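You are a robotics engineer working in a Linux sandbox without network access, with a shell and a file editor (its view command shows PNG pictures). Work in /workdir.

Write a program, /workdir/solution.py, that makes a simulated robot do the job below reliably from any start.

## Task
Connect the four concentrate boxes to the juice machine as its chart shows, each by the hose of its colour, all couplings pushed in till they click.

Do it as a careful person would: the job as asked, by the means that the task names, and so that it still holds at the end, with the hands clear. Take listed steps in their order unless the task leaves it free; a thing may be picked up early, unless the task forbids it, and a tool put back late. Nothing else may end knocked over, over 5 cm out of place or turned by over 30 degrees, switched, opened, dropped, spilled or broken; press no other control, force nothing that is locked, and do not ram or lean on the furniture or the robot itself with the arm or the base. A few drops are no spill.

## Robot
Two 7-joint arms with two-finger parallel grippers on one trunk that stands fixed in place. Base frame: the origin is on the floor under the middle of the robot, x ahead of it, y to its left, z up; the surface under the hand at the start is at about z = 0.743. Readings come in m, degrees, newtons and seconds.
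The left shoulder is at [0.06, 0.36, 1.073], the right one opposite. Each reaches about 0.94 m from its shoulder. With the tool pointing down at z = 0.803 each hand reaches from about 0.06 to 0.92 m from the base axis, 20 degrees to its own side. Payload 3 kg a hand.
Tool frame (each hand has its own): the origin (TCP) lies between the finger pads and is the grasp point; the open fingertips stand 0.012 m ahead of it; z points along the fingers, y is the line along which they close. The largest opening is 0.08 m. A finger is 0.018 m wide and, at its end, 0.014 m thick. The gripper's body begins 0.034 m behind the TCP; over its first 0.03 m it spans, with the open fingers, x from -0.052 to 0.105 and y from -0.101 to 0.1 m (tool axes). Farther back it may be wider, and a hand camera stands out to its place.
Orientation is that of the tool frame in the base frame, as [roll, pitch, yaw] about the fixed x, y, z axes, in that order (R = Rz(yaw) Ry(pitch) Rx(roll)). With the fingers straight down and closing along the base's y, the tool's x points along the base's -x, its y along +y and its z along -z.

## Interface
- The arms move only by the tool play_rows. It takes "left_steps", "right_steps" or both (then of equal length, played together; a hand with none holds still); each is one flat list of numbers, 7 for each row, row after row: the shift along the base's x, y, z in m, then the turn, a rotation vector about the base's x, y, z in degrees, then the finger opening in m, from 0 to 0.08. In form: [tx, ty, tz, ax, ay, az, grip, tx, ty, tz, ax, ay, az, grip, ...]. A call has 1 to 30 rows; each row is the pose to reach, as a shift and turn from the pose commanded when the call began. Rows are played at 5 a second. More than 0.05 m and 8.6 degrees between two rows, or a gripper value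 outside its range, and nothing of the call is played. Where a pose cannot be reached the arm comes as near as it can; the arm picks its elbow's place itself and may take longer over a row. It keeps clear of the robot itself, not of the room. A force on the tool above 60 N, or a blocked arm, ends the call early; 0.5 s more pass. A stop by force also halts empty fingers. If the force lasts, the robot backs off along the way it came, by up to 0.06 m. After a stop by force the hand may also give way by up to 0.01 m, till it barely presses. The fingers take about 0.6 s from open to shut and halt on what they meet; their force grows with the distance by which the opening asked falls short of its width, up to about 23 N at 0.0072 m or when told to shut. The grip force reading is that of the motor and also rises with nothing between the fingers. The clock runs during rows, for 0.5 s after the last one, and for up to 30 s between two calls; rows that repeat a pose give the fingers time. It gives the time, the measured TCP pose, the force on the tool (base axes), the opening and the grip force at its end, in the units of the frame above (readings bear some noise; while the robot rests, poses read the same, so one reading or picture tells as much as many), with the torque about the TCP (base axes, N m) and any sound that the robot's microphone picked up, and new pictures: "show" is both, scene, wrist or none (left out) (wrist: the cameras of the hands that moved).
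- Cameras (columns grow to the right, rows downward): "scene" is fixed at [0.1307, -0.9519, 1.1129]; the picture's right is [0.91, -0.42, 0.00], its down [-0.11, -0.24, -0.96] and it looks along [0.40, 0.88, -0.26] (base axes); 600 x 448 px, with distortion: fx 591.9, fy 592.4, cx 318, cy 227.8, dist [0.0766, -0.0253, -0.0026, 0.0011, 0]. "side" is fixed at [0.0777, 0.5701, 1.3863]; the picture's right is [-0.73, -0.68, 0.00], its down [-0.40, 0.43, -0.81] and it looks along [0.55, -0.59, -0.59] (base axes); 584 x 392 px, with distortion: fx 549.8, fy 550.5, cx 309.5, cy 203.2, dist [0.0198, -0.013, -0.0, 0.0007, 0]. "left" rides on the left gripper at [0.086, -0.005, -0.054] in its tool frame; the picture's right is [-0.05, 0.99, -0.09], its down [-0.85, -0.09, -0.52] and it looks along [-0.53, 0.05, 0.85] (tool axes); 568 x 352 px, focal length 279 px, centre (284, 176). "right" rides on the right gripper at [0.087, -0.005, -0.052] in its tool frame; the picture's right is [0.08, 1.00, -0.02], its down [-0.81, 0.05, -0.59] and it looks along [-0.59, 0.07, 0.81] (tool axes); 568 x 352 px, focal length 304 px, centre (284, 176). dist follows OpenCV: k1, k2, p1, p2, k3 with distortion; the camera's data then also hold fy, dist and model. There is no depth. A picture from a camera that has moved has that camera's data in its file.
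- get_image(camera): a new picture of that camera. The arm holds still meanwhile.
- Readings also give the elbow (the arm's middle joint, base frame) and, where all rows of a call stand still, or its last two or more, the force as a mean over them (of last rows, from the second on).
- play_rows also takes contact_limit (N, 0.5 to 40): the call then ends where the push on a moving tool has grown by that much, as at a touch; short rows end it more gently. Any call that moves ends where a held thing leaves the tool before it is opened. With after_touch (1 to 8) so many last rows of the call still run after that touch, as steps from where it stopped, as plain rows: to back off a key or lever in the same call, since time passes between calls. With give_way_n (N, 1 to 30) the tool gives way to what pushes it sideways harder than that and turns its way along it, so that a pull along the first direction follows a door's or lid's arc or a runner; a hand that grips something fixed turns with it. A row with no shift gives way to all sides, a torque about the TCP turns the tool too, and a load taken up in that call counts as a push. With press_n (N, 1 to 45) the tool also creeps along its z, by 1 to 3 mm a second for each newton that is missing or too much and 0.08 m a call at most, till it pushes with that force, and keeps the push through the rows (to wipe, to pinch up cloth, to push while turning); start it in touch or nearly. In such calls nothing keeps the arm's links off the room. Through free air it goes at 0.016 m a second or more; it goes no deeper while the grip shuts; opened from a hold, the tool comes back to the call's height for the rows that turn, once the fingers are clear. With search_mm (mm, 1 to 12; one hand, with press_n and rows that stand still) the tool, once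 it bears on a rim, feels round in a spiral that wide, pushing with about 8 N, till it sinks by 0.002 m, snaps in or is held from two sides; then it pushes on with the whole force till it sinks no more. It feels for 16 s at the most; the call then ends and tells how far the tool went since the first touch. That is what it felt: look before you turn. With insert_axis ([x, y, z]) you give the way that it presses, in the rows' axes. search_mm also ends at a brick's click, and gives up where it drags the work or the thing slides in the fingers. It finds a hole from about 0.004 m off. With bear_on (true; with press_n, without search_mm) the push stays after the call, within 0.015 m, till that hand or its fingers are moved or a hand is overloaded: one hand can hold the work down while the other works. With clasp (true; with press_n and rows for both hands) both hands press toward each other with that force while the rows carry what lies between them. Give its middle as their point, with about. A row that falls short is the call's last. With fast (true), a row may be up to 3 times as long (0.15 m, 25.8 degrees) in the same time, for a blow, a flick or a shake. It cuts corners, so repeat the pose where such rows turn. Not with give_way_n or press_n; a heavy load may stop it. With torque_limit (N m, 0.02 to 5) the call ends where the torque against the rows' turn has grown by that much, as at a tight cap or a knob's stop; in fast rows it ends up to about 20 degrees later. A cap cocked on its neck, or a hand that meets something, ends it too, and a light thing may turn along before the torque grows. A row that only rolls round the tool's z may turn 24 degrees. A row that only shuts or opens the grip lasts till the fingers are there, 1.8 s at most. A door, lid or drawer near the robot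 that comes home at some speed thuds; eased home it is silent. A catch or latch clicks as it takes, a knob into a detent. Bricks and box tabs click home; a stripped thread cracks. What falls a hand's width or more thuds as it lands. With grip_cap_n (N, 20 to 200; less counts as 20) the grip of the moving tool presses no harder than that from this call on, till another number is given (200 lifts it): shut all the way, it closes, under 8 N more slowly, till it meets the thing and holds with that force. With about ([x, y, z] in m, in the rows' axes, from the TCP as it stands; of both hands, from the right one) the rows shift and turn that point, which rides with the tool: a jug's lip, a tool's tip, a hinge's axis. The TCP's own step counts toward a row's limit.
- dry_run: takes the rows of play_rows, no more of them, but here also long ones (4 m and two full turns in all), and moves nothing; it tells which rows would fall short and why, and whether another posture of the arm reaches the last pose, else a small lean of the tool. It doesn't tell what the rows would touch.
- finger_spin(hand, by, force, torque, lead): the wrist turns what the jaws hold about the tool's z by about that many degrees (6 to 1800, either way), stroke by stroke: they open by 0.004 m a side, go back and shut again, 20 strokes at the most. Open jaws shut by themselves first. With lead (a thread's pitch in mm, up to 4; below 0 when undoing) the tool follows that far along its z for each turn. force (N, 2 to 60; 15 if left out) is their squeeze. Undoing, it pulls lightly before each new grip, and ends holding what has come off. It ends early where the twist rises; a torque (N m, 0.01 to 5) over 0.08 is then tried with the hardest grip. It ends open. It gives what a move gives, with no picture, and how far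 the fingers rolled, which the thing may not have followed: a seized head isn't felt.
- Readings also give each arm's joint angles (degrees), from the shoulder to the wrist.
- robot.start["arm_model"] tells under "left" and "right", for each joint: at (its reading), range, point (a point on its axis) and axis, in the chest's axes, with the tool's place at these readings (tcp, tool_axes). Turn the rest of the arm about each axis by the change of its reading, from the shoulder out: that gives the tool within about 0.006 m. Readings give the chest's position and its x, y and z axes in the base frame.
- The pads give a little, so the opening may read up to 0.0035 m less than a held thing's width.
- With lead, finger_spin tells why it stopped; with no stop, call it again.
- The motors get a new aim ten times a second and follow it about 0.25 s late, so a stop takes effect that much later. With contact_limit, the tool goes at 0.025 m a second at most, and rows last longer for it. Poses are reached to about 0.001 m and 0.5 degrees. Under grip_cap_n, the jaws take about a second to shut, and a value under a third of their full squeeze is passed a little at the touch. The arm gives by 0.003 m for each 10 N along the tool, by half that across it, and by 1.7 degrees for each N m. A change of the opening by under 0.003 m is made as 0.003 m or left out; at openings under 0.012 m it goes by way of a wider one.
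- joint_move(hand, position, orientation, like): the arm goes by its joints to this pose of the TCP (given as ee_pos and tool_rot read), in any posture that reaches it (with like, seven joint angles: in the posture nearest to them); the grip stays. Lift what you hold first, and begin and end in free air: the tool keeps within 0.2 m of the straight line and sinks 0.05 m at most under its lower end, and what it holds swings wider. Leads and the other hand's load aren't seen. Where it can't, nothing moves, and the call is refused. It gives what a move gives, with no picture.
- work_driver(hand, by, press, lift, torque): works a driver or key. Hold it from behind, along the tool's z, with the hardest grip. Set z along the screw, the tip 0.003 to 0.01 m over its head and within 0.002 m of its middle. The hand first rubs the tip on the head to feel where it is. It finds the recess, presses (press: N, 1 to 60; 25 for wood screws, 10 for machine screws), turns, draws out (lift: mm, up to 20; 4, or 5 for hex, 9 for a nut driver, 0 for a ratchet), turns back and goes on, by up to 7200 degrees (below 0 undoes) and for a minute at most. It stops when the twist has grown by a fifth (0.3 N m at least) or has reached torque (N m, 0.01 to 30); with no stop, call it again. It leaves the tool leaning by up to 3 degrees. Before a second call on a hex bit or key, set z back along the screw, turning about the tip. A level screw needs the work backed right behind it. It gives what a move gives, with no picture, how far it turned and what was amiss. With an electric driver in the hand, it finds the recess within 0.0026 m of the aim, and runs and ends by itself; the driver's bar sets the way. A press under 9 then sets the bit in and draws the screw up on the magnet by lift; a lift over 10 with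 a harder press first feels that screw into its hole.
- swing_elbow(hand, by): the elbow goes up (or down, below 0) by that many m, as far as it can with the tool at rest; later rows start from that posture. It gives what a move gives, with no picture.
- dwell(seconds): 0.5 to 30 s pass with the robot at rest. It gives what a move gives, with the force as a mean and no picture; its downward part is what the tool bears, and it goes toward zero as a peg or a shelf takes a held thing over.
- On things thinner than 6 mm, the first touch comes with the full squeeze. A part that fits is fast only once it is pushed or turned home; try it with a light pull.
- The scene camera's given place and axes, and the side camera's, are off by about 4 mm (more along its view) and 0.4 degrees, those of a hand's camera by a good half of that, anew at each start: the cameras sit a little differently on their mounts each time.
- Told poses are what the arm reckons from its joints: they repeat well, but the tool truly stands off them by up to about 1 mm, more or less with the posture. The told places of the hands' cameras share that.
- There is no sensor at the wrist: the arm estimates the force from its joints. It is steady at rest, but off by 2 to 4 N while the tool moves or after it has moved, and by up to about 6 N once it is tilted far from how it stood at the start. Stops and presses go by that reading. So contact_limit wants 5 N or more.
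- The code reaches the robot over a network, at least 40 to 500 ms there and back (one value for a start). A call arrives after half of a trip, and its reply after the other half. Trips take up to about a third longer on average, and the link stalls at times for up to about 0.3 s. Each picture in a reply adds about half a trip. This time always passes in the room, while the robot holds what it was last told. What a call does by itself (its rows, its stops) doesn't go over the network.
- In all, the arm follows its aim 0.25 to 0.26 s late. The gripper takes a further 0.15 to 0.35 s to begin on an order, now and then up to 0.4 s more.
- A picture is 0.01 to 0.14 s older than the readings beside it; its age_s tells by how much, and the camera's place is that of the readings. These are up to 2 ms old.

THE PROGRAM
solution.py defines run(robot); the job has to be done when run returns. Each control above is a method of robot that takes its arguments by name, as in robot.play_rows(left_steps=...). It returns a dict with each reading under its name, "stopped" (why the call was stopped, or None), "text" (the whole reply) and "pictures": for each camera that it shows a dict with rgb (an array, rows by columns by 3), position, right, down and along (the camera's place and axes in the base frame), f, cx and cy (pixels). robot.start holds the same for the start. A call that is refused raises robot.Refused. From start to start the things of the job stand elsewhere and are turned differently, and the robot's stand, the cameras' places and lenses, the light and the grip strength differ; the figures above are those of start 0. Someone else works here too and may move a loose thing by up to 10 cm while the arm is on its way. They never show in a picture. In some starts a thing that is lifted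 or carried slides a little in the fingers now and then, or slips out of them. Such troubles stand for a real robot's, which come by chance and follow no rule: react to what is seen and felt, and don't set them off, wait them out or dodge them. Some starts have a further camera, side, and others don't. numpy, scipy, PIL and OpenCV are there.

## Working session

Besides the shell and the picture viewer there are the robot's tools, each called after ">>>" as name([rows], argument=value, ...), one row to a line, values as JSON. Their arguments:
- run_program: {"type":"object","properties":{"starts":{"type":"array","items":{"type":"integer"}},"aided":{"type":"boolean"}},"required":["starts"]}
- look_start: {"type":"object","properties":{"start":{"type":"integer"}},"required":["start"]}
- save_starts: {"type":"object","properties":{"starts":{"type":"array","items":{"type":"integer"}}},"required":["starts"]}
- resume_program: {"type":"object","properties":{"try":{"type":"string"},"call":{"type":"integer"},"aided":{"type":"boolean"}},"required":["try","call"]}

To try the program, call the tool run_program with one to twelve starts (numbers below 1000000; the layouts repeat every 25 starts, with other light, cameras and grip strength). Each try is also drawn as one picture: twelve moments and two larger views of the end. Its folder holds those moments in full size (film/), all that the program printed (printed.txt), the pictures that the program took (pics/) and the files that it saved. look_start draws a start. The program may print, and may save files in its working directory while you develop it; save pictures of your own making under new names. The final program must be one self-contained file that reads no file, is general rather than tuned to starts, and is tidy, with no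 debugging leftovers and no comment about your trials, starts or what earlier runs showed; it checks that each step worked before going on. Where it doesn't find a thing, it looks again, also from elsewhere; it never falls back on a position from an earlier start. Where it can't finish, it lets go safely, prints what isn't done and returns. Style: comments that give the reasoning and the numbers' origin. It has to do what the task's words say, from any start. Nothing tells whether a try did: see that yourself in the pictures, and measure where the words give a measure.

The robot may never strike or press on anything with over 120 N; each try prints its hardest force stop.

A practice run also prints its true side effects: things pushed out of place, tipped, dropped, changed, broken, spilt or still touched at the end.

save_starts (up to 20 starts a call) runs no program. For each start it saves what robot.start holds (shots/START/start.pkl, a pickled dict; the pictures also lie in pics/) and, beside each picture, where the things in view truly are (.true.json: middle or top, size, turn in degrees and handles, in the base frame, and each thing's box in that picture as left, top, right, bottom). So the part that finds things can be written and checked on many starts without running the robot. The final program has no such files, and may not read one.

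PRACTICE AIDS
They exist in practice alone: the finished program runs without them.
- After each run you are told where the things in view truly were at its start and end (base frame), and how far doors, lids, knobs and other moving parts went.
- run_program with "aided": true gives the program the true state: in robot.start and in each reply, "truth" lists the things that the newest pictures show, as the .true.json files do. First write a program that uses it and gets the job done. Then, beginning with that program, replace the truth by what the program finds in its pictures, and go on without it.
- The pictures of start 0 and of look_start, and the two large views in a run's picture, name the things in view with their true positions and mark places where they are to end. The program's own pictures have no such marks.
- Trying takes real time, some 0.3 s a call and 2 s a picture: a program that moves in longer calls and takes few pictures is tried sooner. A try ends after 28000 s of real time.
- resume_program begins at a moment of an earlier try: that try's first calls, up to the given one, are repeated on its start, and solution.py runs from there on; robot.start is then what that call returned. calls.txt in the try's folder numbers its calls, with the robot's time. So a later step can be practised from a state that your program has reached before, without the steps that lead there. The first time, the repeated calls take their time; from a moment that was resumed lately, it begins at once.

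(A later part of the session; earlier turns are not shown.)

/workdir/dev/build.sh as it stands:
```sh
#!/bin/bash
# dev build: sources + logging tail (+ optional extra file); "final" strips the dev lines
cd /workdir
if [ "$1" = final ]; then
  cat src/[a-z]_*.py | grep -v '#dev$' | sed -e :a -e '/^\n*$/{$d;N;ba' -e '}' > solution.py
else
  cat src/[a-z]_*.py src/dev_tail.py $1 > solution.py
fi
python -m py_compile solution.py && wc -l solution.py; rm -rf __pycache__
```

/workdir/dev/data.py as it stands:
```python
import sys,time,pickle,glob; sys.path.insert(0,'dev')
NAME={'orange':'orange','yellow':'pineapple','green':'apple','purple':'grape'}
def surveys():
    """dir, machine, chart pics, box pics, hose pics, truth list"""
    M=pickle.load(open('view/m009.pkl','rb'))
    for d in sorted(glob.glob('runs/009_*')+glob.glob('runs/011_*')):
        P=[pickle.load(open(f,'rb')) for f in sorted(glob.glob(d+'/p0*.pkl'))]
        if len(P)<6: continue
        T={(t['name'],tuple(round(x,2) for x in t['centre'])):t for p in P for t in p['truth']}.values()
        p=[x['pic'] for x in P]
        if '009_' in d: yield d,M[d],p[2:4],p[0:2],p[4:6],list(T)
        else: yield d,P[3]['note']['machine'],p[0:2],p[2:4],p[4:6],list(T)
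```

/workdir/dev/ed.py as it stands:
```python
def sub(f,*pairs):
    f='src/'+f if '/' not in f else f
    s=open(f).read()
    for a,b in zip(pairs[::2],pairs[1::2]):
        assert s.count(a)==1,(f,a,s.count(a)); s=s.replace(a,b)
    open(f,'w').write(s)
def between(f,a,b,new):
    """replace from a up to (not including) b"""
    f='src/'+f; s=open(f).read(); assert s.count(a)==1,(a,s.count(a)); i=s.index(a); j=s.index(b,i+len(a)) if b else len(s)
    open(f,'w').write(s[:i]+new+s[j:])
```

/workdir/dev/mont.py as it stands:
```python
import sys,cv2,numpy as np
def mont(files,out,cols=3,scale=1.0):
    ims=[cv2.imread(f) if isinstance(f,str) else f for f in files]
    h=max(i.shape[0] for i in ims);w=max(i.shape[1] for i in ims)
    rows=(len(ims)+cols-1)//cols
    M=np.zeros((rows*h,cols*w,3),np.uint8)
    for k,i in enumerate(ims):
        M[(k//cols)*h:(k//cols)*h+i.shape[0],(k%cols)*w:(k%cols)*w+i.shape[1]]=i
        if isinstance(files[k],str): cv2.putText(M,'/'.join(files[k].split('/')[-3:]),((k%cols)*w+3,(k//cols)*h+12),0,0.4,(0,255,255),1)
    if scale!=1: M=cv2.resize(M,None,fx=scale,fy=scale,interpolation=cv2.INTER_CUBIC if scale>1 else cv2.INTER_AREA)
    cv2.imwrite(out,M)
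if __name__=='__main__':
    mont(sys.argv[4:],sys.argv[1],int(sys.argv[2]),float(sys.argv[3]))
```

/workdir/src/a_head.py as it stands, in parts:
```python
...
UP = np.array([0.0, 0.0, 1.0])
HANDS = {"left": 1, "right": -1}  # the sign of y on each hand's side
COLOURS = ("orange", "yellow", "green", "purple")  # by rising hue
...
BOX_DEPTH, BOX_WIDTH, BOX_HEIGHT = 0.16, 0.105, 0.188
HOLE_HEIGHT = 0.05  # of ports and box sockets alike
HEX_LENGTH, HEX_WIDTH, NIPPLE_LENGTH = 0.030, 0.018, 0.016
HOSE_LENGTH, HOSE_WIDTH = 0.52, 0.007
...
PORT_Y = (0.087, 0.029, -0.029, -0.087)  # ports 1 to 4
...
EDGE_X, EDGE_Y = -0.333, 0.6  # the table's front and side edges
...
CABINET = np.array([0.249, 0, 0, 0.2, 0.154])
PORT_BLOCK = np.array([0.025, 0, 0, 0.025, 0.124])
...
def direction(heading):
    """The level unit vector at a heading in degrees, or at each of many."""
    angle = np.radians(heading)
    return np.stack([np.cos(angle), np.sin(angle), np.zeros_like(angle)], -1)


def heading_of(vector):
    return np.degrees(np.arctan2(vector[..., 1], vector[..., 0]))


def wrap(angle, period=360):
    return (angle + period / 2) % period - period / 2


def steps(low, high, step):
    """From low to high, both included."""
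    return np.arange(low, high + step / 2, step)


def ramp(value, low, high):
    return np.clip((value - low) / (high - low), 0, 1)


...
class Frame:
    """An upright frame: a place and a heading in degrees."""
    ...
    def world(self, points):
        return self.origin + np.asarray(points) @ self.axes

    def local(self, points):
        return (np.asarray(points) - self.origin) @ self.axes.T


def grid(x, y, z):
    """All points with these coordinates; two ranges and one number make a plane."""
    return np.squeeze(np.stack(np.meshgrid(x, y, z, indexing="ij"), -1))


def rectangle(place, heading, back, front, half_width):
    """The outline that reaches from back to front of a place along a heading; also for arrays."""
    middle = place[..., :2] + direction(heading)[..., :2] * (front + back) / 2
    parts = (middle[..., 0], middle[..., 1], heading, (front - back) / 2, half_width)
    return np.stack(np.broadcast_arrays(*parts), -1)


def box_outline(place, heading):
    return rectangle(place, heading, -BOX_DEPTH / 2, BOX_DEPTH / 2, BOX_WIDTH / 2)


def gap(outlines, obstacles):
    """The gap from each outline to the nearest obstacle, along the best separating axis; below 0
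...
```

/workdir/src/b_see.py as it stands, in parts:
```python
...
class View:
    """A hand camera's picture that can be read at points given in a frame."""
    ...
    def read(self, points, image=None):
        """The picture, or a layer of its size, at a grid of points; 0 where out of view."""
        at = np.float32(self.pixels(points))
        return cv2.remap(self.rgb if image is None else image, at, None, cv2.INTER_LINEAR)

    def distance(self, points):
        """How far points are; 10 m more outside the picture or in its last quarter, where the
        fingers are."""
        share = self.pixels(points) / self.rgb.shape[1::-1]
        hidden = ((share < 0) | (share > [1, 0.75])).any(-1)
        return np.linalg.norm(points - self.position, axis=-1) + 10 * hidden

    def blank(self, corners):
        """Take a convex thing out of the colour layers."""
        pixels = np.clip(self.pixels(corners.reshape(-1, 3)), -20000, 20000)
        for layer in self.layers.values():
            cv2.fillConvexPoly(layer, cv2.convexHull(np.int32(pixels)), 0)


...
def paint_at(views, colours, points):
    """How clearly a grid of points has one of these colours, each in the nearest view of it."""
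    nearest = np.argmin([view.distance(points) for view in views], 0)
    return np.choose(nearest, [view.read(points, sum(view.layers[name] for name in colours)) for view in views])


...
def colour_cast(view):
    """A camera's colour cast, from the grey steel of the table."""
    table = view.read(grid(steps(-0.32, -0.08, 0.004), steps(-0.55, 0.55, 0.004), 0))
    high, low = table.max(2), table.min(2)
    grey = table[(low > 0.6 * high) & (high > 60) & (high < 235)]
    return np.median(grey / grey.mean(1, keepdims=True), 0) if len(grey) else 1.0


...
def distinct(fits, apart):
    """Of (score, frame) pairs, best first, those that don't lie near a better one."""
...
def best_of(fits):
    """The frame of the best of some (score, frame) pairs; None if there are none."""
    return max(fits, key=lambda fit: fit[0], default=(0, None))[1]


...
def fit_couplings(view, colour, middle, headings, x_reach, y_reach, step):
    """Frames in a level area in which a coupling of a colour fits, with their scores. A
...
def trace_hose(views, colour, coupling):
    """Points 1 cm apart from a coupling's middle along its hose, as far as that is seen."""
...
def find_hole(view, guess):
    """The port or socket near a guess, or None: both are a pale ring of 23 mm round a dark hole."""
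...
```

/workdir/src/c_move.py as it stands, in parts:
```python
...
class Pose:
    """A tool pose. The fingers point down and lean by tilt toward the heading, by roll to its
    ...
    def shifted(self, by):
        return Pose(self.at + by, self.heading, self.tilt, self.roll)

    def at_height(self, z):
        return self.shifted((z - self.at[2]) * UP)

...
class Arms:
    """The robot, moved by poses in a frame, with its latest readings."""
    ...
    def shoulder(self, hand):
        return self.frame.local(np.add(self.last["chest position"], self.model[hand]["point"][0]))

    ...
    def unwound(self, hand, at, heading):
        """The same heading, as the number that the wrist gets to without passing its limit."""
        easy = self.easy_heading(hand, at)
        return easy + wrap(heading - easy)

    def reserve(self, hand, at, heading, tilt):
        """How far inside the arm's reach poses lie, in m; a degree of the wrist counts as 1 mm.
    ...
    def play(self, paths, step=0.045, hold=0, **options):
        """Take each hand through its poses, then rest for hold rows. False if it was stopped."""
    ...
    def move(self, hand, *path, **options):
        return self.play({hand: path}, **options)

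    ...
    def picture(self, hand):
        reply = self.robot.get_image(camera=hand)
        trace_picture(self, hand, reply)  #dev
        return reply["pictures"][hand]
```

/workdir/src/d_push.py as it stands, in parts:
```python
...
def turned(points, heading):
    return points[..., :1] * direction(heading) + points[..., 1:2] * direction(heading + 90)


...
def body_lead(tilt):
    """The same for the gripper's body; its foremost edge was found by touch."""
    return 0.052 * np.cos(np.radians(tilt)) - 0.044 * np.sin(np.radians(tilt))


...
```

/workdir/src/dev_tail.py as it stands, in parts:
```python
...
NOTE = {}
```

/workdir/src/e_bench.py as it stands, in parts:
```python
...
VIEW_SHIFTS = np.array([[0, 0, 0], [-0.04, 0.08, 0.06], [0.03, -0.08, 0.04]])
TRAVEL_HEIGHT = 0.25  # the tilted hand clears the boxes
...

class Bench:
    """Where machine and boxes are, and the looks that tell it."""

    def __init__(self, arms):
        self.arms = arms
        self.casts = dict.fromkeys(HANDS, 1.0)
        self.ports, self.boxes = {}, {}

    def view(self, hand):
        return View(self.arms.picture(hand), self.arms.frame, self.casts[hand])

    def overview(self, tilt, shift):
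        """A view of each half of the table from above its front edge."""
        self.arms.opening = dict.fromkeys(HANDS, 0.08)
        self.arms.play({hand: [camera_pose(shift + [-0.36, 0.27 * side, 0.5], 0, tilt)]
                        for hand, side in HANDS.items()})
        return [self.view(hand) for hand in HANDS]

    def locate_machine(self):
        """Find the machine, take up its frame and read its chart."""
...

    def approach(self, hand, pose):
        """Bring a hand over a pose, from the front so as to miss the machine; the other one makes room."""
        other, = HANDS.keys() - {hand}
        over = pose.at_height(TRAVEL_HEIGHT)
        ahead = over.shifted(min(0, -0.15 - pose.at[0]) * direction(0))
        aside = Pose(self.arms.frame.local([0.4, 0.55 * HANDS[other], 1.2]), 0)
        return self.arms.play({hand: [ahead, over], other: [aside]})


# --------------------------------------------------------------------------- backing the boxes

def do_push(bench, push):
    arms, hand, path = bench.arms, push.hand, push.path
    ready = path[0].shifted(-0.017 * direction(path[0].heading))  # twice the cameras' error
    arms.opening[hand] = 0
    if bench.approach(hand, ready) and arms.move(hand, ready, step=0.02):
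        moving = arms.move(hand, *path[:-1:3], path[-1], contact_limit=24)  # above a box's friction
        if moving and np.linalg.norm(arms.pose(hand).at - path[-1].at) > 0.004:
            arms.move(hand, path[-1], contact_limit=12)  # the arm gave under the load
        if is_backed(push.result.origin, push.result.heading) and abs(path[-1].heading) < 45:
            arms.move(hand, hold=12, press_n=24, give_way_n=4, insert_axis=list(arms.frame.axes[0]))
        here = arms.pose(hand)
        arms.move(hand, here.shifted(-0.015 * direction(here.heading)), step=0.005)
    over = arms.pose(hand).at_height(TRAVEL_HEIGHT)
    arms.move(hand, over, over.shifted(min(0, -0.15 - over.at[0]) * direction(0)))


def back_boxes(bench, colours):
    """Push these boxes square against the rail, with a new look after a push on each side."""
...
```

```bash
cd /workdir && python - <<'EOF'
import sys; sys.path.insert(0,'dev')
from ed import *
sub('e_bench.py','''class Bench:
    """Where machine and boxes are, and the looks that tell it."""
''','''@dataclass(frozen=True)
class End:
    """One end of a hose, named for where it belongs: at the "machine" or at its "box"."""
    colour: str
    goal: str

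    @property
    def other(self):
        return End(self.colour, "box" if self.goal == "machine" else "machine")


ENDS = [End(colour, goal) for colour in COLOURS for goal in ("machine", "box")]


class Bench:
    """What is known of the things on the table, and the looks that tell it."""
''','''        self.ports, self.boxes = {}, {}
''','''        self.ports, self.boxes = {}, {}  # by colour
        self.loose = {}  # the frames of the couplings that lie about, by end
        self.plugged = set()
        self.views = []  # of the hoses as they now lie

    def hole(self, end):
        """The frame of the port or socket for an end; x leads into it."""
        if end.goal == "machine":
            return Frame(np.array([0, PORT_Y[self.ports[end.colour]], HOLE_HEIGHT]))
        box = self.boxes[end.colour]
        return Frame(box.world([-BOX_DEPTH / 2, 0, HOLE_HEIGHT]), box.heading)

    def side(self, end):
        """1 for the end that belongs on its hose's left, -1 for the other."""
        return np.sign(self.hole(end).origin[1] - self.hole(end.other).origin[1])

    def obstacles(self):
        """The outlines of all that a low hand has to keep off."""
        stubs = [rectangle(hole.origin, hole.heading, -0.042, 0, 0.011) for hole in map(self.hole, self.plugged)]
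        return [CABINET, PORT_BLOCK] + stubs + [box_outline(box.origin, box.heading) for box in self.boxes.values()]
''','''    def approach(self, hand, pose):''','''    def add_view(self, view):
        """Keep a view of the hoses, without the colours of the chart and the boxes."""
        view.blank(grid([0.045, 0.4], [-0.16, 0.16], [0.05, 0.44]))
        for box in self.boxes.values():
            view.blank(box.world(grid([-0.084, 0.084], [-0.056, 0.056], [0.015, 0.195])))
        self.views.append(view)

    def locate_couplings(self, shift):
        self.views, self.loose = [], {}
        for view in self.overview(-7, shift):
            self.add_view(view)
        for colour in COLOURS:
            ends = sorted((end for end in ENDS if end.colour == colour and end not in self.plugged), key=self.side)
            fits = [(score, coupling) for view, side in zip(self.views, HANDS.values()) if ends
                    for score, coupling in fit_couplings(view, colour, np.array([-0.13, 0.28 * side, HEX_WIDTH / 2]),
                                                         steps(0, 345, 15), 0.24, 0.32, 0.002)
                    if not self.is_plugged(view, coupling)]
            found = [coupling for _, coupling in distinct(fits, 0.04)[:len(ends)]]
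            if ends: log('couplings', colour, ['%.2f %.3f %.3f %d' % (s, *c.origin[:2], wrap(c.heading)) for s, c in distinct(fits, 0.04)[:3]])  #dev
            for coupling in found:
                rest = [other.origin for other in found if other is not coupling]
                far = rest[0] if rest else trace_hose(self.views, colour, coupling)[-1]
                self.loose[ends[-1] if coupling.origin[1] > far[1] else ends[0]] = coupling

    def is_plugged(self, view, coupling):
        """Whether what seems to lie on the table is a plugged coupling higher up on the same ray."""
        ray = view.position - coupling.origin
        raised = coupling.origin + ray * (HOLE_HEIGHT - coupling.origin[2]) / ray[2]
        return any(np.linalg.norm(self.hole(end).world([-HEX_LENGTH / 2, 0, 0]) - raised) < 0.022
                   for end in self.plugged)

    def look_closer(self, hand, end, pose):
        """Look down on where an end is to be gripped. False if its coupling is no longer there."""
        self.arms.opening[hand] = 0.08
        self.approach(hand, Pose(pose.at, pose.heading))
        self.add_view(self.view(hand))
        view, coupling = self.views[-1], self.loose[end]
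        if view.distance(coupling.world(grid([-0.03, 0.03], [-0.01, 0.01], 0))).max() > 1:
            return True
        fits = list(fit_couplings(view, end.colour, coupling.origin, coupling.heading + steps(-24, 24, 3), 0.02, 0.02, 0.001))
        log('closer', end, ['%.2f %.3f %.3f %d' % (s, *c.origin[:2], wrap(c.heading)) for s, c in fits])  #dev
        self.loose[end] = best_of(fits)
        return bool(fits)

    def approach(self, hand, pose):''','''        other, = HANDS.keys() - {hand}
        over = pose.at_height(TRAVEL_HEIGHT)
        ahead = over.shifted(min(0, -0.15 - pose.at[0]) * direction(0))
        aside = Pose(self.arms.frame.local([0.4, 0.55 * HANDS[other], 1.2]), 0)
        return self.arms.play({hand: [ahead, over], other: [aside]})
''','''        other, = HANDS.keys() - {hand}
        aside = Pose(self.arms.frame.local([0.4, 0.55 * HANDS[other], 1.2]), 0)
        return self.arms.play({hand: way_out(pose)[::-1], other: [aside]})

    def withdraw(self, hand):
        self.arms.move(hand, *way_out(self.arms.pose(hand)))


def way_out(pose):
    """Straight up, then forward far enough to pass the machine."""
    over = pose.at_height(TRAVEL_HEIGHT)
    return [over, over.shifted(min(0, -0.12 - over.at[0]) * direction(0))]
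''','''    over = arms.pose(hand).at_height(TRAVEL_HEIGHT)
    arms.move(hand, over, over.shifted(min(0, -0.15 - over.at[0]) * direction(0)))
''','''    bench.withdraw(hand)
''')
EOF
cat > src/f_grip.py <<'EOF'
# ------------------------------------------------------------------------------ planning grips

# Leaning by 30 degrees, on the hexagon's rear end and with the fingertips just off the table,
# the gripper's body stays 4 mm short of the face when the coupling is home.
PLUG_TILT, PLUG_GRIP = 30, np.array([-0.012, 0, 0.0065])


@dataclass
class Grip:
    hand: str
    pose: Pose
    opening: float
    set_down: Pose = None  # only for a grip that moves an end to where it can be taken for plugging
    lift: float = 0.0


def tightness(bench, hand, at, heading, tilt):
    """From 0 to 1 as poses come within 3 cm of an obstacle or of the arm's limits; inf beyond."""
    body, camera = rectangle(at, heading, -0.075, body_lead(tilt), 0.102), rectangle(at, heading, -0.135, 0, 0.045)
    room = np.minimum(gap(body, bench.obstacles()), gap(camera, bench.obstacles())) - 0.006
    margin = np.minimum(room, bench.arms.reserve(hand, at, heading, tilt))
    return np.where(margin > 0, ramp(margin, 0.03, 0), np.inf)


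def clutter(bench, colour, at, heading, half_length, half_width):
    """How many cm of hose of other colours lie in a rectangle round each place."""
    patch = grid(steps(-half_length, half_length, 0.003), steps(-half_width, half_width, 0.003), 0).reshape(-1, 3)
    points = at[:, None] * [1, 1, 0] + turned(patch, heading[:, None]) + HOSE_WIDTH * UP
    paint = ramp(paint_at(bench.views, set(COLOURS) - {colour}, points), 0.15, 0.6)
    return 100 * paint.sum(1) * 0.003 ** 2 / HOSE_WIDTH


def plug_trouble(bench, end, hand, place, heading, spare=0.0):
    """How awkward it is to plug couplings that lie so; above 1 it won't do."""
    arms, hole, side = bench.arms, bench.hole(end), bench.side(end)
    at = place + turned(PLUG_GRIP, heading) + PLUG_GRIP[2] * UP
    # Turning the coupling the other way round to its hole would put a loop into the hose.
    no_loop = np.abs(side * arms.unwound(hand, at, heading) - 90) < 180
    reached = arms.reserve(hand, hole.world([-0.02, 0, 0]), hole.heading, PLUG_TILT) > 0
    trouble = 0.5 * tightness(bench, hand, at, heading, PLUG_TILT) + 2 * ramp(at[:, 0], EDGE_X + spare + 0.001, EDGE_X)
    trouble += clutter(bench, end.colour, place, heading, 0.024 + spare / 3, 0.031 + spare / 3)
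    return np.where(no_loop & reached, trouble, np.inf)


def plug_grip(bench, end):
    """The grip that takes an end straight to its hole, or None."""
    coupling = bench.loose[end]
    midway = (coupling.origin + bench.hole(end).origin) / 2
    for hand in sorted(HANDS, key=lambda hand: np.linalg.norm(bench.arms.shoulder(hand) - midway)):
        if plug_trouble(bench, end, hand, coupling.origin[None], np.array([coupling.heading])) < 1:
            return Grip(hand, Pose(coupling.world(PLUG_GRIP), coupling.heading, PLUG_TILT), 0.034)
    return None


def fingertip_drop(tilt):
    """How far the fingertips reach below the TCP."""
    return 0.012 * np.cos(np.radians(tilt)) + 0.009 * np.sin(np.radians(tilt))


def holds(bench, end, hose):
    """Ways to take hold of an end, as (cost, index of the hose's point, skew, grip): by the hexagon
    or by the hose, also askew, since the closing fingers turn either into line."""
    index = np.array([0, *range(4, min(len(hose) - 2, 25), 2)])
    along = heading_of(hose[np.maximum(index - 1, 0)] - hose[index + 1])
    for hand, tilt, flip, skew in itertools.product(HANDS, (5, PLUG_TILT), (0, 180), (0, -20, 20, -40, 40)):
        heading, opening = along + flip + skew, 0.034 + abs(skew) / 1600
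        at = hose[index] * [1, 1, 0] + (fingertip_drop(tilt) + 0.0005) * UP
        beside = clutter(bench, end.colour, at, heading, 0.015, opening / 2 + 0.014)
        cost = tightness(bench, hand, at, heading, tilt) + abs(skew) / 50 + tilt / 100 + index / 8
        cost += np.minimum(beside, 3) * np.where(index, 1.5, 0.4)
        # The hexagon is tall enough to be gripped over the top of a hose that lies beside it.
        at[0, 2] += HOSE_WIDTH * (beside[0] > 0.3)
        for i in np.flatnonzero(np.isfinite(cost)):
            yield cost[i], index[i], skew, Grip(hand, Pose(at[i], heading[i], tilt), opening, lift=0.03 + index[i] / 200)


def resting_place(bench, end, hose, index, skew, grip):
    """The best pose in which to let go of a hold, and its cost. The end rides along with the hand,
    while the hose swings about a point 0.2 m further on and resists being bent or shoved."""
    coupling, held, anchor = bench.loose[end], hose[index], hose[min(index + 20, len(hose) - 1)]
    dx, dy, bend = grid(steps(-0.2, 0.2, 0.02), steps(-0.16, 0.16, 0.02), steps(-40, 40, 20)).reshape(-1, 3).T
    shift = np.stack([dx, dy, 0 * dx], -1)
    turn = wrap(heading_of(held + shift - anchor) - heading_of(held - anchor)) + bend
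    place = held + shift + turned(coupling.origin - held, turn)
    at, heading = grip.pose.at + shift, grip.pose.heading - skew + turn
    stretch = np.linalg.norm(held + shift - anchor, axis=1) - np.linalg.norm(held - anchor)
    cost = np.hypot(dx, dy) / 0.15 + np.abs(stretch) / 0.1 + np.abs(bend) / 60
    cost += tightness(bench, grip.hand, at, heading, grip.pose.tilt)
    start = bench.arms.unwound(grip.hand, grip.pose.at, grip.pose.heading)
    possible = np.isfinite(cost) & (np.abs(bench.arms.unwound(grip.hand, at, heading) - start) < 150)
    possible &= (np.abs(place[:, 1]) < EDGE_Y - 0.08) & (place[:, 0] > EDGE_X)
    if end.other in bench.plugged:
        possible &= np.linalg.norm(place - bench.hole(end.other).origin, axis=1) < HOSE_LENGTH
    if not possible.any():
        return np.inf, None
    cost = cost[possible] + 2 * np.min([plug_trouble(bench, end, hand, place[possible], coupling.heading + turn[possible], 0.045)
                                        for hand in HANDS], 0)
    return cost.min(), Pose(at[possible][cost.argmin()], heading[possible][cost.argmin()], grip.pose.tilt)


def freeing_grip(bench, end, tried):
    """A grip that moves an end to where it can be taken for plugging, or None. Holds like those
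    tried before count as worse."""
    def doubt(pose):
        return sum(1.5 for old in tried if np.linalg.norm(old.at - pose.at) < 0.025)

    hose = trace_hose(bench.views, end.colour, bench.loose[end])
    ranked = sorted(((cost + doubt(grip.pose), *rest, grip) for cost, *rest, grip in holds(bench, end, hose)),
                    key=lambda hold: hold[0])
    best, least = None, np.inf
    for cost, index, skew, grip in ranked[:4]:
        more, grip.set_down = resting_place(bench, end, hose, index, skew, grip)
        log('  hold %.2f + %.2f at %d skew %d of %d' % (cost, more, index, skew, len(hose)))  #dev
        if cost + more < least:
            best, least = grip, cost + more
    return best


EOF
cat > src/g_job.py <<'EOF'
# ------------------------------------------------------------------------------------- the job

def feel_table(bench):
    """Take the table's height by a light touch: grips need it to a millimetre, the cameras give three."""
    arms = bench.arms
    spots = grid(steps(-0.24, -0.12, 0.02), steps(-0.45, 0.45, 0.03), fingertip_drop(0)).reshape(-1, 3)
    headings = np.zeros(len(spots))
    cost = (tightness(bench, "left", spots, headings, 0) + np.abs(spots[:, 1] - 0.2)
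            + clutter(bench, None, spots, headings, 0.03, 0.03))
    for spot in spots[np.argsort(cost)[:9:3]]:
        arms.opening["left"] = 0
        pose = Pose(spot, 0)
        bench.approach("left", pose)
        arms.move("left", pose.shifted(0.012 * UP), step=0.03)
        touched = not arms.move("left", pose.shifted(-0.012 * UP), step=0.0015, contact_limit=6)
        error = arms.pose("left").at[2] - spot[2]
        bench.withdraw("left")
        log('table', touched, error, arms.frame.origin[2] + error)  #dev
        if touched and abs(error) < 0.006:  # any more, and it was a hose
            arms.frame = Frame(arms.frame.origin + error * UP, arms.frame.heading)
            NOTE['machine'] = (arms.frame.origin, arms.frame.heading)  #dev
            return


def lower(arms, hand, pose):
    """Down to a pose, feeling for anything under the fingers over the last 25 mm."""
    if arms.move(hand, pose.shifted(0.025 * UP), step=0.03):
        arms.move(hand, pose, step=0.003, contact_limit=7)
    return np.linalg.norm(arms.pose(hand).at - pose.at)


def take(bench, grip):
    """Grip as planned. False if the fingers didn't get there or hold the wrong thing."""
    arms, hand = bench.arms, grip.hand
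    arms.opening[hand] = grip.opening
    miss = lower(arms, hand, grip.pose) if bench.approach(hand, grip.pose) else np.inf
    if miss > (0.009 if grip.set_down else 0.004):
        return False
    arms.grip(hand, 0)
    return 0.002 < arms.gap(hand) < 0.03 if grip.set_down else holds_hexagon(arms, hand)


def holds_hexagon(arms, hand):
    return abs(arms.gap(hand) - HEX_WIDTH + 0.001) < 0.002  # the pads give by about 1 mm


def let_go(bench, hand):
    bench.arms.grip(hand, max(bench.arms.opening[hand], bench.arms.gap(hand) + 0.014))
    bench.withdraw(hand)


def set_down(bench, hand, pose, lift):
    arms = bench.arms
    if arms.move(hand, arms.pose(hand).at_height(pose.at[2] + lift), pose.shifted(lift * UP), step=0.015):
        lower(arms, hand, pose)


def plug(bench, end, hand):
    """Carry a held coupling to its hole and push it in. True once it has clicked."""
    arms, hole = bench.arms, bench.hole(end)

    def tool(x, y=0.0, z=0.0):  # x is the nipple's depth in the hole
        return Pose(hole.world(PLUG_GRIP + [x - NIPPLE_LENGTH - HEX_LENGTH / 2, y, z]), hole.heading, PLUG_TILT)

    # From here the camera sees the hole below the fingers and past the trailing hose.
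    lookout = tool(-0.1, -0.06 * bench.side(end), 0.065)
    if not arms.move(hand, arms.pose(hand).at_height(0.09), lookout, step=0.025):
        return False
    NOTE['hole'] = (hole.origin, hole.heading)  #dev
    hole = find_hole(bench.view(hand), hole)
    NOTE.pop('hole')  #dev
    if hole is None or not arms.move(hand, tool(-0.04, 0, 0.03), tool(-0.015), step=0.02):
        return False
    clicks, axis = arms.clicks, list(direction(hole.heading) @ arms.frame.axes)
    NOTE['near'] = (hole.origin, hole.heading); arms.picture(hand); NOTE.pop('near')  #dev
    arms.move(hand, tool(0.012), step=0.003, contact_limit=7)
    arms.move(hand, hold=11, press_n=28, search_mm=6, insert_axis=axis)
    if arms.clicks == clicks:
        arms.move(hand, hold=10, press_n=34, insert_axis=axis)
    log('plug', end, 'CLICK' if arms.clicks > clicks else 'NONE', hole.local(arms.pose(hand).at) - hole.local(tool(0).at))  #dev
    if arms.clicks > clicks:
        arms.move(hand, arms.pose(hand).shifted(-0.002 * direction(hole.heading)))
        arms.grip(hand, 0.034)
        arms.move(hand, arms.pose(hand).shifted(0.04 * UP - 0.015 * direction(hole.heading)), step=0.015)
        return True
    arms.picture(hand)  #dev
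    arms.move(hand, tool(-0.03), step=0.01)
    return False


def next_move(bench, tried):
    """The end to work on next and the grip for it. A hose that is begun gets finished; otherwise the
    hindmost comes first, since plugged hoses would bar the way to it."""
    def rank(end):
        hindmost = max(coupling.origin[0] for other, coupling in bench.loose.items() if other.colour == end.colour)
        return len(tried[end]) // 3, end.other not in bench.plugged, -hindmost, not grips[end], end.goal == "box"

    grips = {end: plug_grip(bench, end) for end in bench.loose}
    for end in sorted(grips, key=rank):
        grip = grips[end] or freeing_grip(bench, end, tried[end])
        if grip:
            return end, grip
    return None, None


def connect_all(bench):
    tried = {end: [] for end in ENDS}
    shifts = itertools.cycle(VIEW_SHIFTS)
    shift = next(shifts)
    for _ in range(16):
        if len(bench.plugged) == len(ENDS):
            return
        bench.locate_couplings(shift)
        end, grip = next_move(bench, tried)
        log('NEXT', end, grip)  #dev
        if end is None:
            shift = next(shifts)
            continue
        if bench.look_closer(grip.hand, end, grip.pose):
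            grip = plug_grip(bench, end) or freeing_grip(bench, end, tried[end]) or grip
            log('GRIP', grip)  #dev
            if take(bench, grip):
                if grip.set_down:
                    set_down(bench, grip.hand, grip.set_down, grip.lift)
                elif plug(bench, end, grip.hand):
                    bench.plugged.add(end)
                else:
                    set_down(bench, grip.hand, grip.pose, 0.08)
            let_go(bench, grip.hand)
        tried[end].append(grip.pose)


def run(robot):
    bench = Bench(Arms(robot))
    try:
        bench.locate_machine()
        back_boxes(bench, COLOURS)
        bench.locate_couplings(VIEW_SHIFTS[0])
        feel_table(bench)
        connect_all(bench)
        bench.overview(10, VIEW_SHIFTS[0])
    except Unfinished as reason:
        print(f"Stopped: {reason}.")
    for end in ENDS:
        if end not in bench.plugged:
            print(f"Not done: the {end.colour} hose isn't connected to the {end.goal}.")
EOF
python - <<'EOF'
import sys; sys.path.insert(0,'dev')
s=open('src/dev_tail.py').read()
s+='''
Pose.__repr__ = lambda p: '(%.3f %.3f %.4f h%d t%d)' % (*p.at, wrap(p.heading), p.tilt)
End.__repr__ = lambda e: e.colour + '/' + e.goal
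Grip.__repr__ = lambda g: f'{g.hand} {g.pose}' + (f' -> {g.set_down}' if g.set_down else '')
'''
open('src/dev_tail.py','w').write(s)
EOF
cat > dev/lib.py <<'EOF'
from data import *
for f in sorted(glob.glob('src/[a-z]_*.py')): exec(compile(open(f).read(),f,'exec'))
exec(''.join(l for l in open('src/dev_tail.py') if '__repr__' in l))
from mont import mont
log=print; NOTE={}
np.set_printoptions(precision=4, suppress=True, linewidth=200)
BGR=dict(zip(COLOURS,((0,110,255),(0,210,210),(0,170,0),(200,0,160))))
class FakeRobot: start=pickle.load(open('shots/0/start.pkl','rb'))
def load(f): return pickle.load(open(f,'rb'))
def bgr(rgb,g=.7): return cv2.cvtColor(np.uint8(255*(np.clip(np.asarray(rgb),0,255)/255)**g),cv2.COLOR_RGB2BGR)
EOF
cat > dev/t7.py <<'EOF'
from lib import *
import lib
B=pickle.load(open('view/boxes.pkl','rb')); lib.log=lambda *a:0
for d,m,ch,bx,ho,T in list(surveys())[12:]:
    k=d[-3:]; a=Arms(FakeRobot); a.frame=m=Frame(*m); b=Bench(a); b.boxes={c:Frame(*x) for c,x in B[k][1].items()}; b.ports=dict(zip(COLOURS,(1,2,3,0)))
    b.overview=lambda *x:[View(p,m,colour_cast(View(p,m))) for p in ho]
    t0=time.time(); b.locate_couplings(0); t1=time.time()
    b.boxes={c:Frame(np.array([.082,x.origin[1],0])) for c,x in b.boxes.items()}
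    print(k,'%.1f'%(t1-t0))
    for e in b.loose:
        if not plug_grip(b,e): t0=time.time(); print('   ',e,b.loose[e].origin[:2],wrap(b.loose[e].heading),freeing_grip(b,e,[]),'%.1f'%(time.time()-t0))
EOF
python dev/t7.py; dev/build.sh
```

```text
301 2.9
    orange/machine [-0.066 -0.306] -90.0 None 0.1
    orange/box [-0.124  0.256] 105.0 left (-0.124 0.256 0.0132 h-75 t5) -> (-0.144 0.276 0.0132 h-111 t5) 1.6
    yellow/box [-0.242 -0.244] -120.0 right (-0.242 -0.244 0.0132 h59 t5) -> (-0.142 -0.204 0.0132 h113 t5) 1.3
    green/machine [-0.248 -0.36 ] -120.0 right (-0.248 -0.360 0.0132 h59 t5) -> (-0.248 -0.360 0.0132 h99 t5) 1.5
    purple/box [-0.114 -0.266] -135.0 right (-0.114 -0.266 0.0132 h44 t5) -> (-0.134 -0.326 0.0132 h86 t5) 1.4
    purple/machine [-0.188  0.218] 120.0 left (-0.157 0.167 0.0132 h-58 t5) -> (-0.237 0.027 0.0132 h-10 t5) 1.5
305 3.0
    orange/machine [-0.054 -0.166] -75.0 left (-0.097 -0.054 0.0154 h-26 t30) -> (-0.197 0.026 0.0154 h-106 t30) 0.8
    yellow/box [-0.104 -0.282] -75.0 right (-0.112 -0.243 0.0132 h-85 t5) -> (-0.132 -0.243 0.0132 h-51 t5) 0.9
    purple/machine [-0.202  0.176] 90.0 right (-0.202 0.136 0.0132 h90 t5) -> (-0.202 0.056 0.0132 h115 t5) 1.4
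307 3.0
    orange/box [-0.174  0.408] 120.0 left (-0.174 0.408 0.0132 h-59 t5) -> (-0.154 0.428 0.0132 h-107 t5) 1.3
    orange/machine [-0.07  -0.124] -75.0 left (-0.108 -0.032 0.0154 h-49 t30) -> (-0.188 0.068 0.0154 h-109 t30) 1.0
    yellow/box [-0.238 -0.3  ] -105.0 right (-0.238 -0.300 0.0132 h74 t5) -> (-0.198 -0.300 0.0132 h106 t5) 1.5
    purple/machine [-0.136  0.296] 90.0 left (-0.132 0.257 0.0132 h-76 t5) -> (-0.172 0.257 0.0132 h-65 t5) 1.2
    purple/box [-0.062 -0.262] -75.0 left (-0.095 -0.106 0.0154 h-26 t30) -> (-0.135 -0.106 0.0154 h-77 t30) 0.7
309 3.0
    orange/machine [-0.154 -0.26 ] -90.0 right (-0.154 -0.260 0.0202 h90 t5) -> (-0.234 -0.140 0.0202 h44 t5) 1.2
    orange/box [-0.148  0.3  ] 90.0 right (-0.148 0.260 0.0132 h90 t5) -> (-0.148 0.200 0.0132 h52 t5) 1.2
    yellow/machine [-0.242  0.232] 60.0 left (-0.242 0.232 0.0202 h-120 t5) -> (-0.202 0.232 0.0202 h-170 t5) 1.5
    purple/machine [-0.172  0.166] 90.0 left (-0.171 0.126 0.0132 h-88 t5) -> (-0.191 0.126 0.0132 h-81 t5) 1.5
310 3.1
    orange/machine [-0.086 -0.232] -90.0 left (-0.085 -0.192 0.0154 h-52 t30) -> (-0.145 -0.252 0.0154 h-87 t30) 0.8
    orange/box [-0.048  0.336] 60.0 left (-0.075 0.283 0.0154 h26 t30) -> (-0.135 0.303 0.0154 h62 t30) 0.6
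    yellow/box [-0.254 -0.268] -90.0 right (-0.254 -0.268 0.0202 h90 t5) -> (-0.274 -0.288 0.0202 h104 t5) 1.4
    green/box [-0.264  0.204] 90.0 right (-0.264 0.204 0.0132 h90 t5) -> (-0.284 0.244 0.0132 h53 t5) 1.4
    purple/machine [-0.152  0.32 ] 105.0 left (-0.152 0.320 0.0132 h-75 t5) -> (-0.152 0.320 0.0132 h-94 t5) 1.5
311 2.9
    orange/box [-0.17   0.318] 105.0 left (-0.170 0.318 0.0132 h-75 t5) -> (-0.170 0.318 0.0132 h-114 t5) 1.5
    orange/machine [-0.094 -0.242] -75.0 left (-0.121 -0.167 0.0154 h-67 t30) -> (-0.241 -0.147 0.0154 h-103 t30) 0.7
    yellow/box [-0.188 -0.222] -75.0 right (-0.188 -0.222 0.0202 h105 t5) -> (-0.248 -0.222 0.0202 h127 t5) 1.2
    green/box [-0.25   0.142] 60.0 right (-0.250 0.142 0.0202 h59 t5) -> (-0.270 0.142 0.0202 h25 t5) 1.4
    purple/machine [-0.174  0.188] 60.0 right (-0.174 0.188 0.0202 h39 t5) -> (-0.294 0.188 0.0202 h114 t5) 1.1
312 2.8
    orange/box [-0.14  0.34] 105.0 left (-0.140 0.340 0.0132 h-75 t5) -> (-0.160 0.340 0.0132 h-109 t5) 1.5
    orange/machine [-0.146 -0.214] -90.0 right (-0.146 -0.214 0.0132 h50 t5) -> (-0.206 -0.214 0.0132 h73 t5) 1.3
    yellow/box [-0.076 -0.25 ] -45.0 right (-0.105 -0.222 0.0132 h-38 t5) -> (-0.185 -0.262 0.0132 h-45 t5) 1.2
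    green/box [-0.26   0.162] 105.0 left (-0.260 0.162 0.0202 h-75 t5) -> (-0.180 0.162 0.0202 h-97 t5) 1.6
    purple/machine [-0.052  0.166] 105.0 None 0.1
    purple/box [-0.126 -0.368] -120.0 right (-0.126 -0.368 0.0154 h59 t30) -> (-0.146 -0.368 0.0154 h94 t30) 1.4
314 3.1
    orange/box [-0.17  0.35] 90.0 left (-0.170 0.350 0.0132 h-90 t5) -> (-0.150 0.350 0.0132 h-115 t5) 1.5
    orange/machine [-0.074 -0.208] -90.0 left (-0.074 -0.208 0.0224 h-50 t30) -> (-0.194 -0.128 0.0224 h-136 t30) 0.5
    green/box [-0.286  0.132] 90.0 right (-0.286 0.132 0.0202 h90 t5) -> (-0.206 0.112 0.0202 h105 t5) 1.8
    purple/box [-0.06  -0.376] -60.0 right (-0.079 -0.341 0.0154 h-28 t30) -> (-0.139 -0.341 0.0154 h-66 t30) 0.6
    purple/machine [-0.064  0.164] 105.0 None 0.1
315 3.2
    orange/box [-0.118  0.286] 90.0 left (-0.118 0.286 0.0132 h-90 t5) -> (-0.158 0.286 0.0132 h-118 t5) 0.9
    orange/machine [-0.074 -0.28 ] -75.0 left (-0.103 -0.164 0.0154 h-73 t30) -> (-0.223 -0.144 0.0154 h-108 t30) 0.8
    yellow/machine [-0.028  0.198] 75.0 right (-0.080 -0.015 0.0154 h26 t30) -> (-0.160 0.045 0.0154 h92 t30) 0.6
    green/machine [-0.216 -0.198] -60.0 left (-0.236 -0.164 0.0132 h-58 t5) -> (-0.296 -0.184 0.0132 h-56 t5) 1.3
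    green/box [-0.316  0.348] 90.0 left (-0.316 0.348 0.0132 h-90 t5) -> (-0.276 0.348 0.0132 h-121 t5) 1.1
317 3.2
    orange/machine [-0.066 -0.154] -75.0 left (-0.087 -0.077 0.0154 h-35 t30) -> (-0.227 -0.037 0.0154 h-118 t30) 0.8
    orange/box [-0.076  0.41 ] 90.0 left (-0.077 0.370 0.0154 h45 t30) -> (-0.137 0.370 0.0154 h62 t30) 0.3
    yellow/box [-0.13  -0.262] -75.0 right (-0.130 -0.262 0.0202 h-74 t5) -> (-0.250 -0.262 0.0202 h-70 t5) 1.1
    green/box [-0.256  0.132] 105.0 right (-0.256 0.132 0.0154 h105 t30) -> (-0.056 0.052 0.0154 h-1 t30) 1.5
    purple/box [-0.092 -0.326] -75.0 right (-0.104 -0.288 0.0154 h-44 t30) -> (-0.124 -0.288 0.0154 h-70 t30) 1.0
321 3.2
    orange/box [-0.162  0.238] 105.0 right (-0.162 0.238 0.0224 h105 t30) -> (-0.082 0.218 0.0224 h40 t30) 1.4
    yellow/machine [-0.206  0.416] 105.0 left (-0.206 0.416 0.0132 h-75 t5) -> (-0.246 0.396 0.0132 h-82 t5) 1.2
    yellow/box [-0.254 -0.124] -120.0 left (-0.254 -0.124 0.0132 h-120 t5) -> (-0.234 -0.124 0.0132 h-74 t5) 1.2
    purple/machine [-0.046  0.108] 60.0 left (-0.066 0.073 0.0154 h20 t30) -> (-0.106 0.093 0.0154 h32 t30) 0.9
1130 solution.py
```

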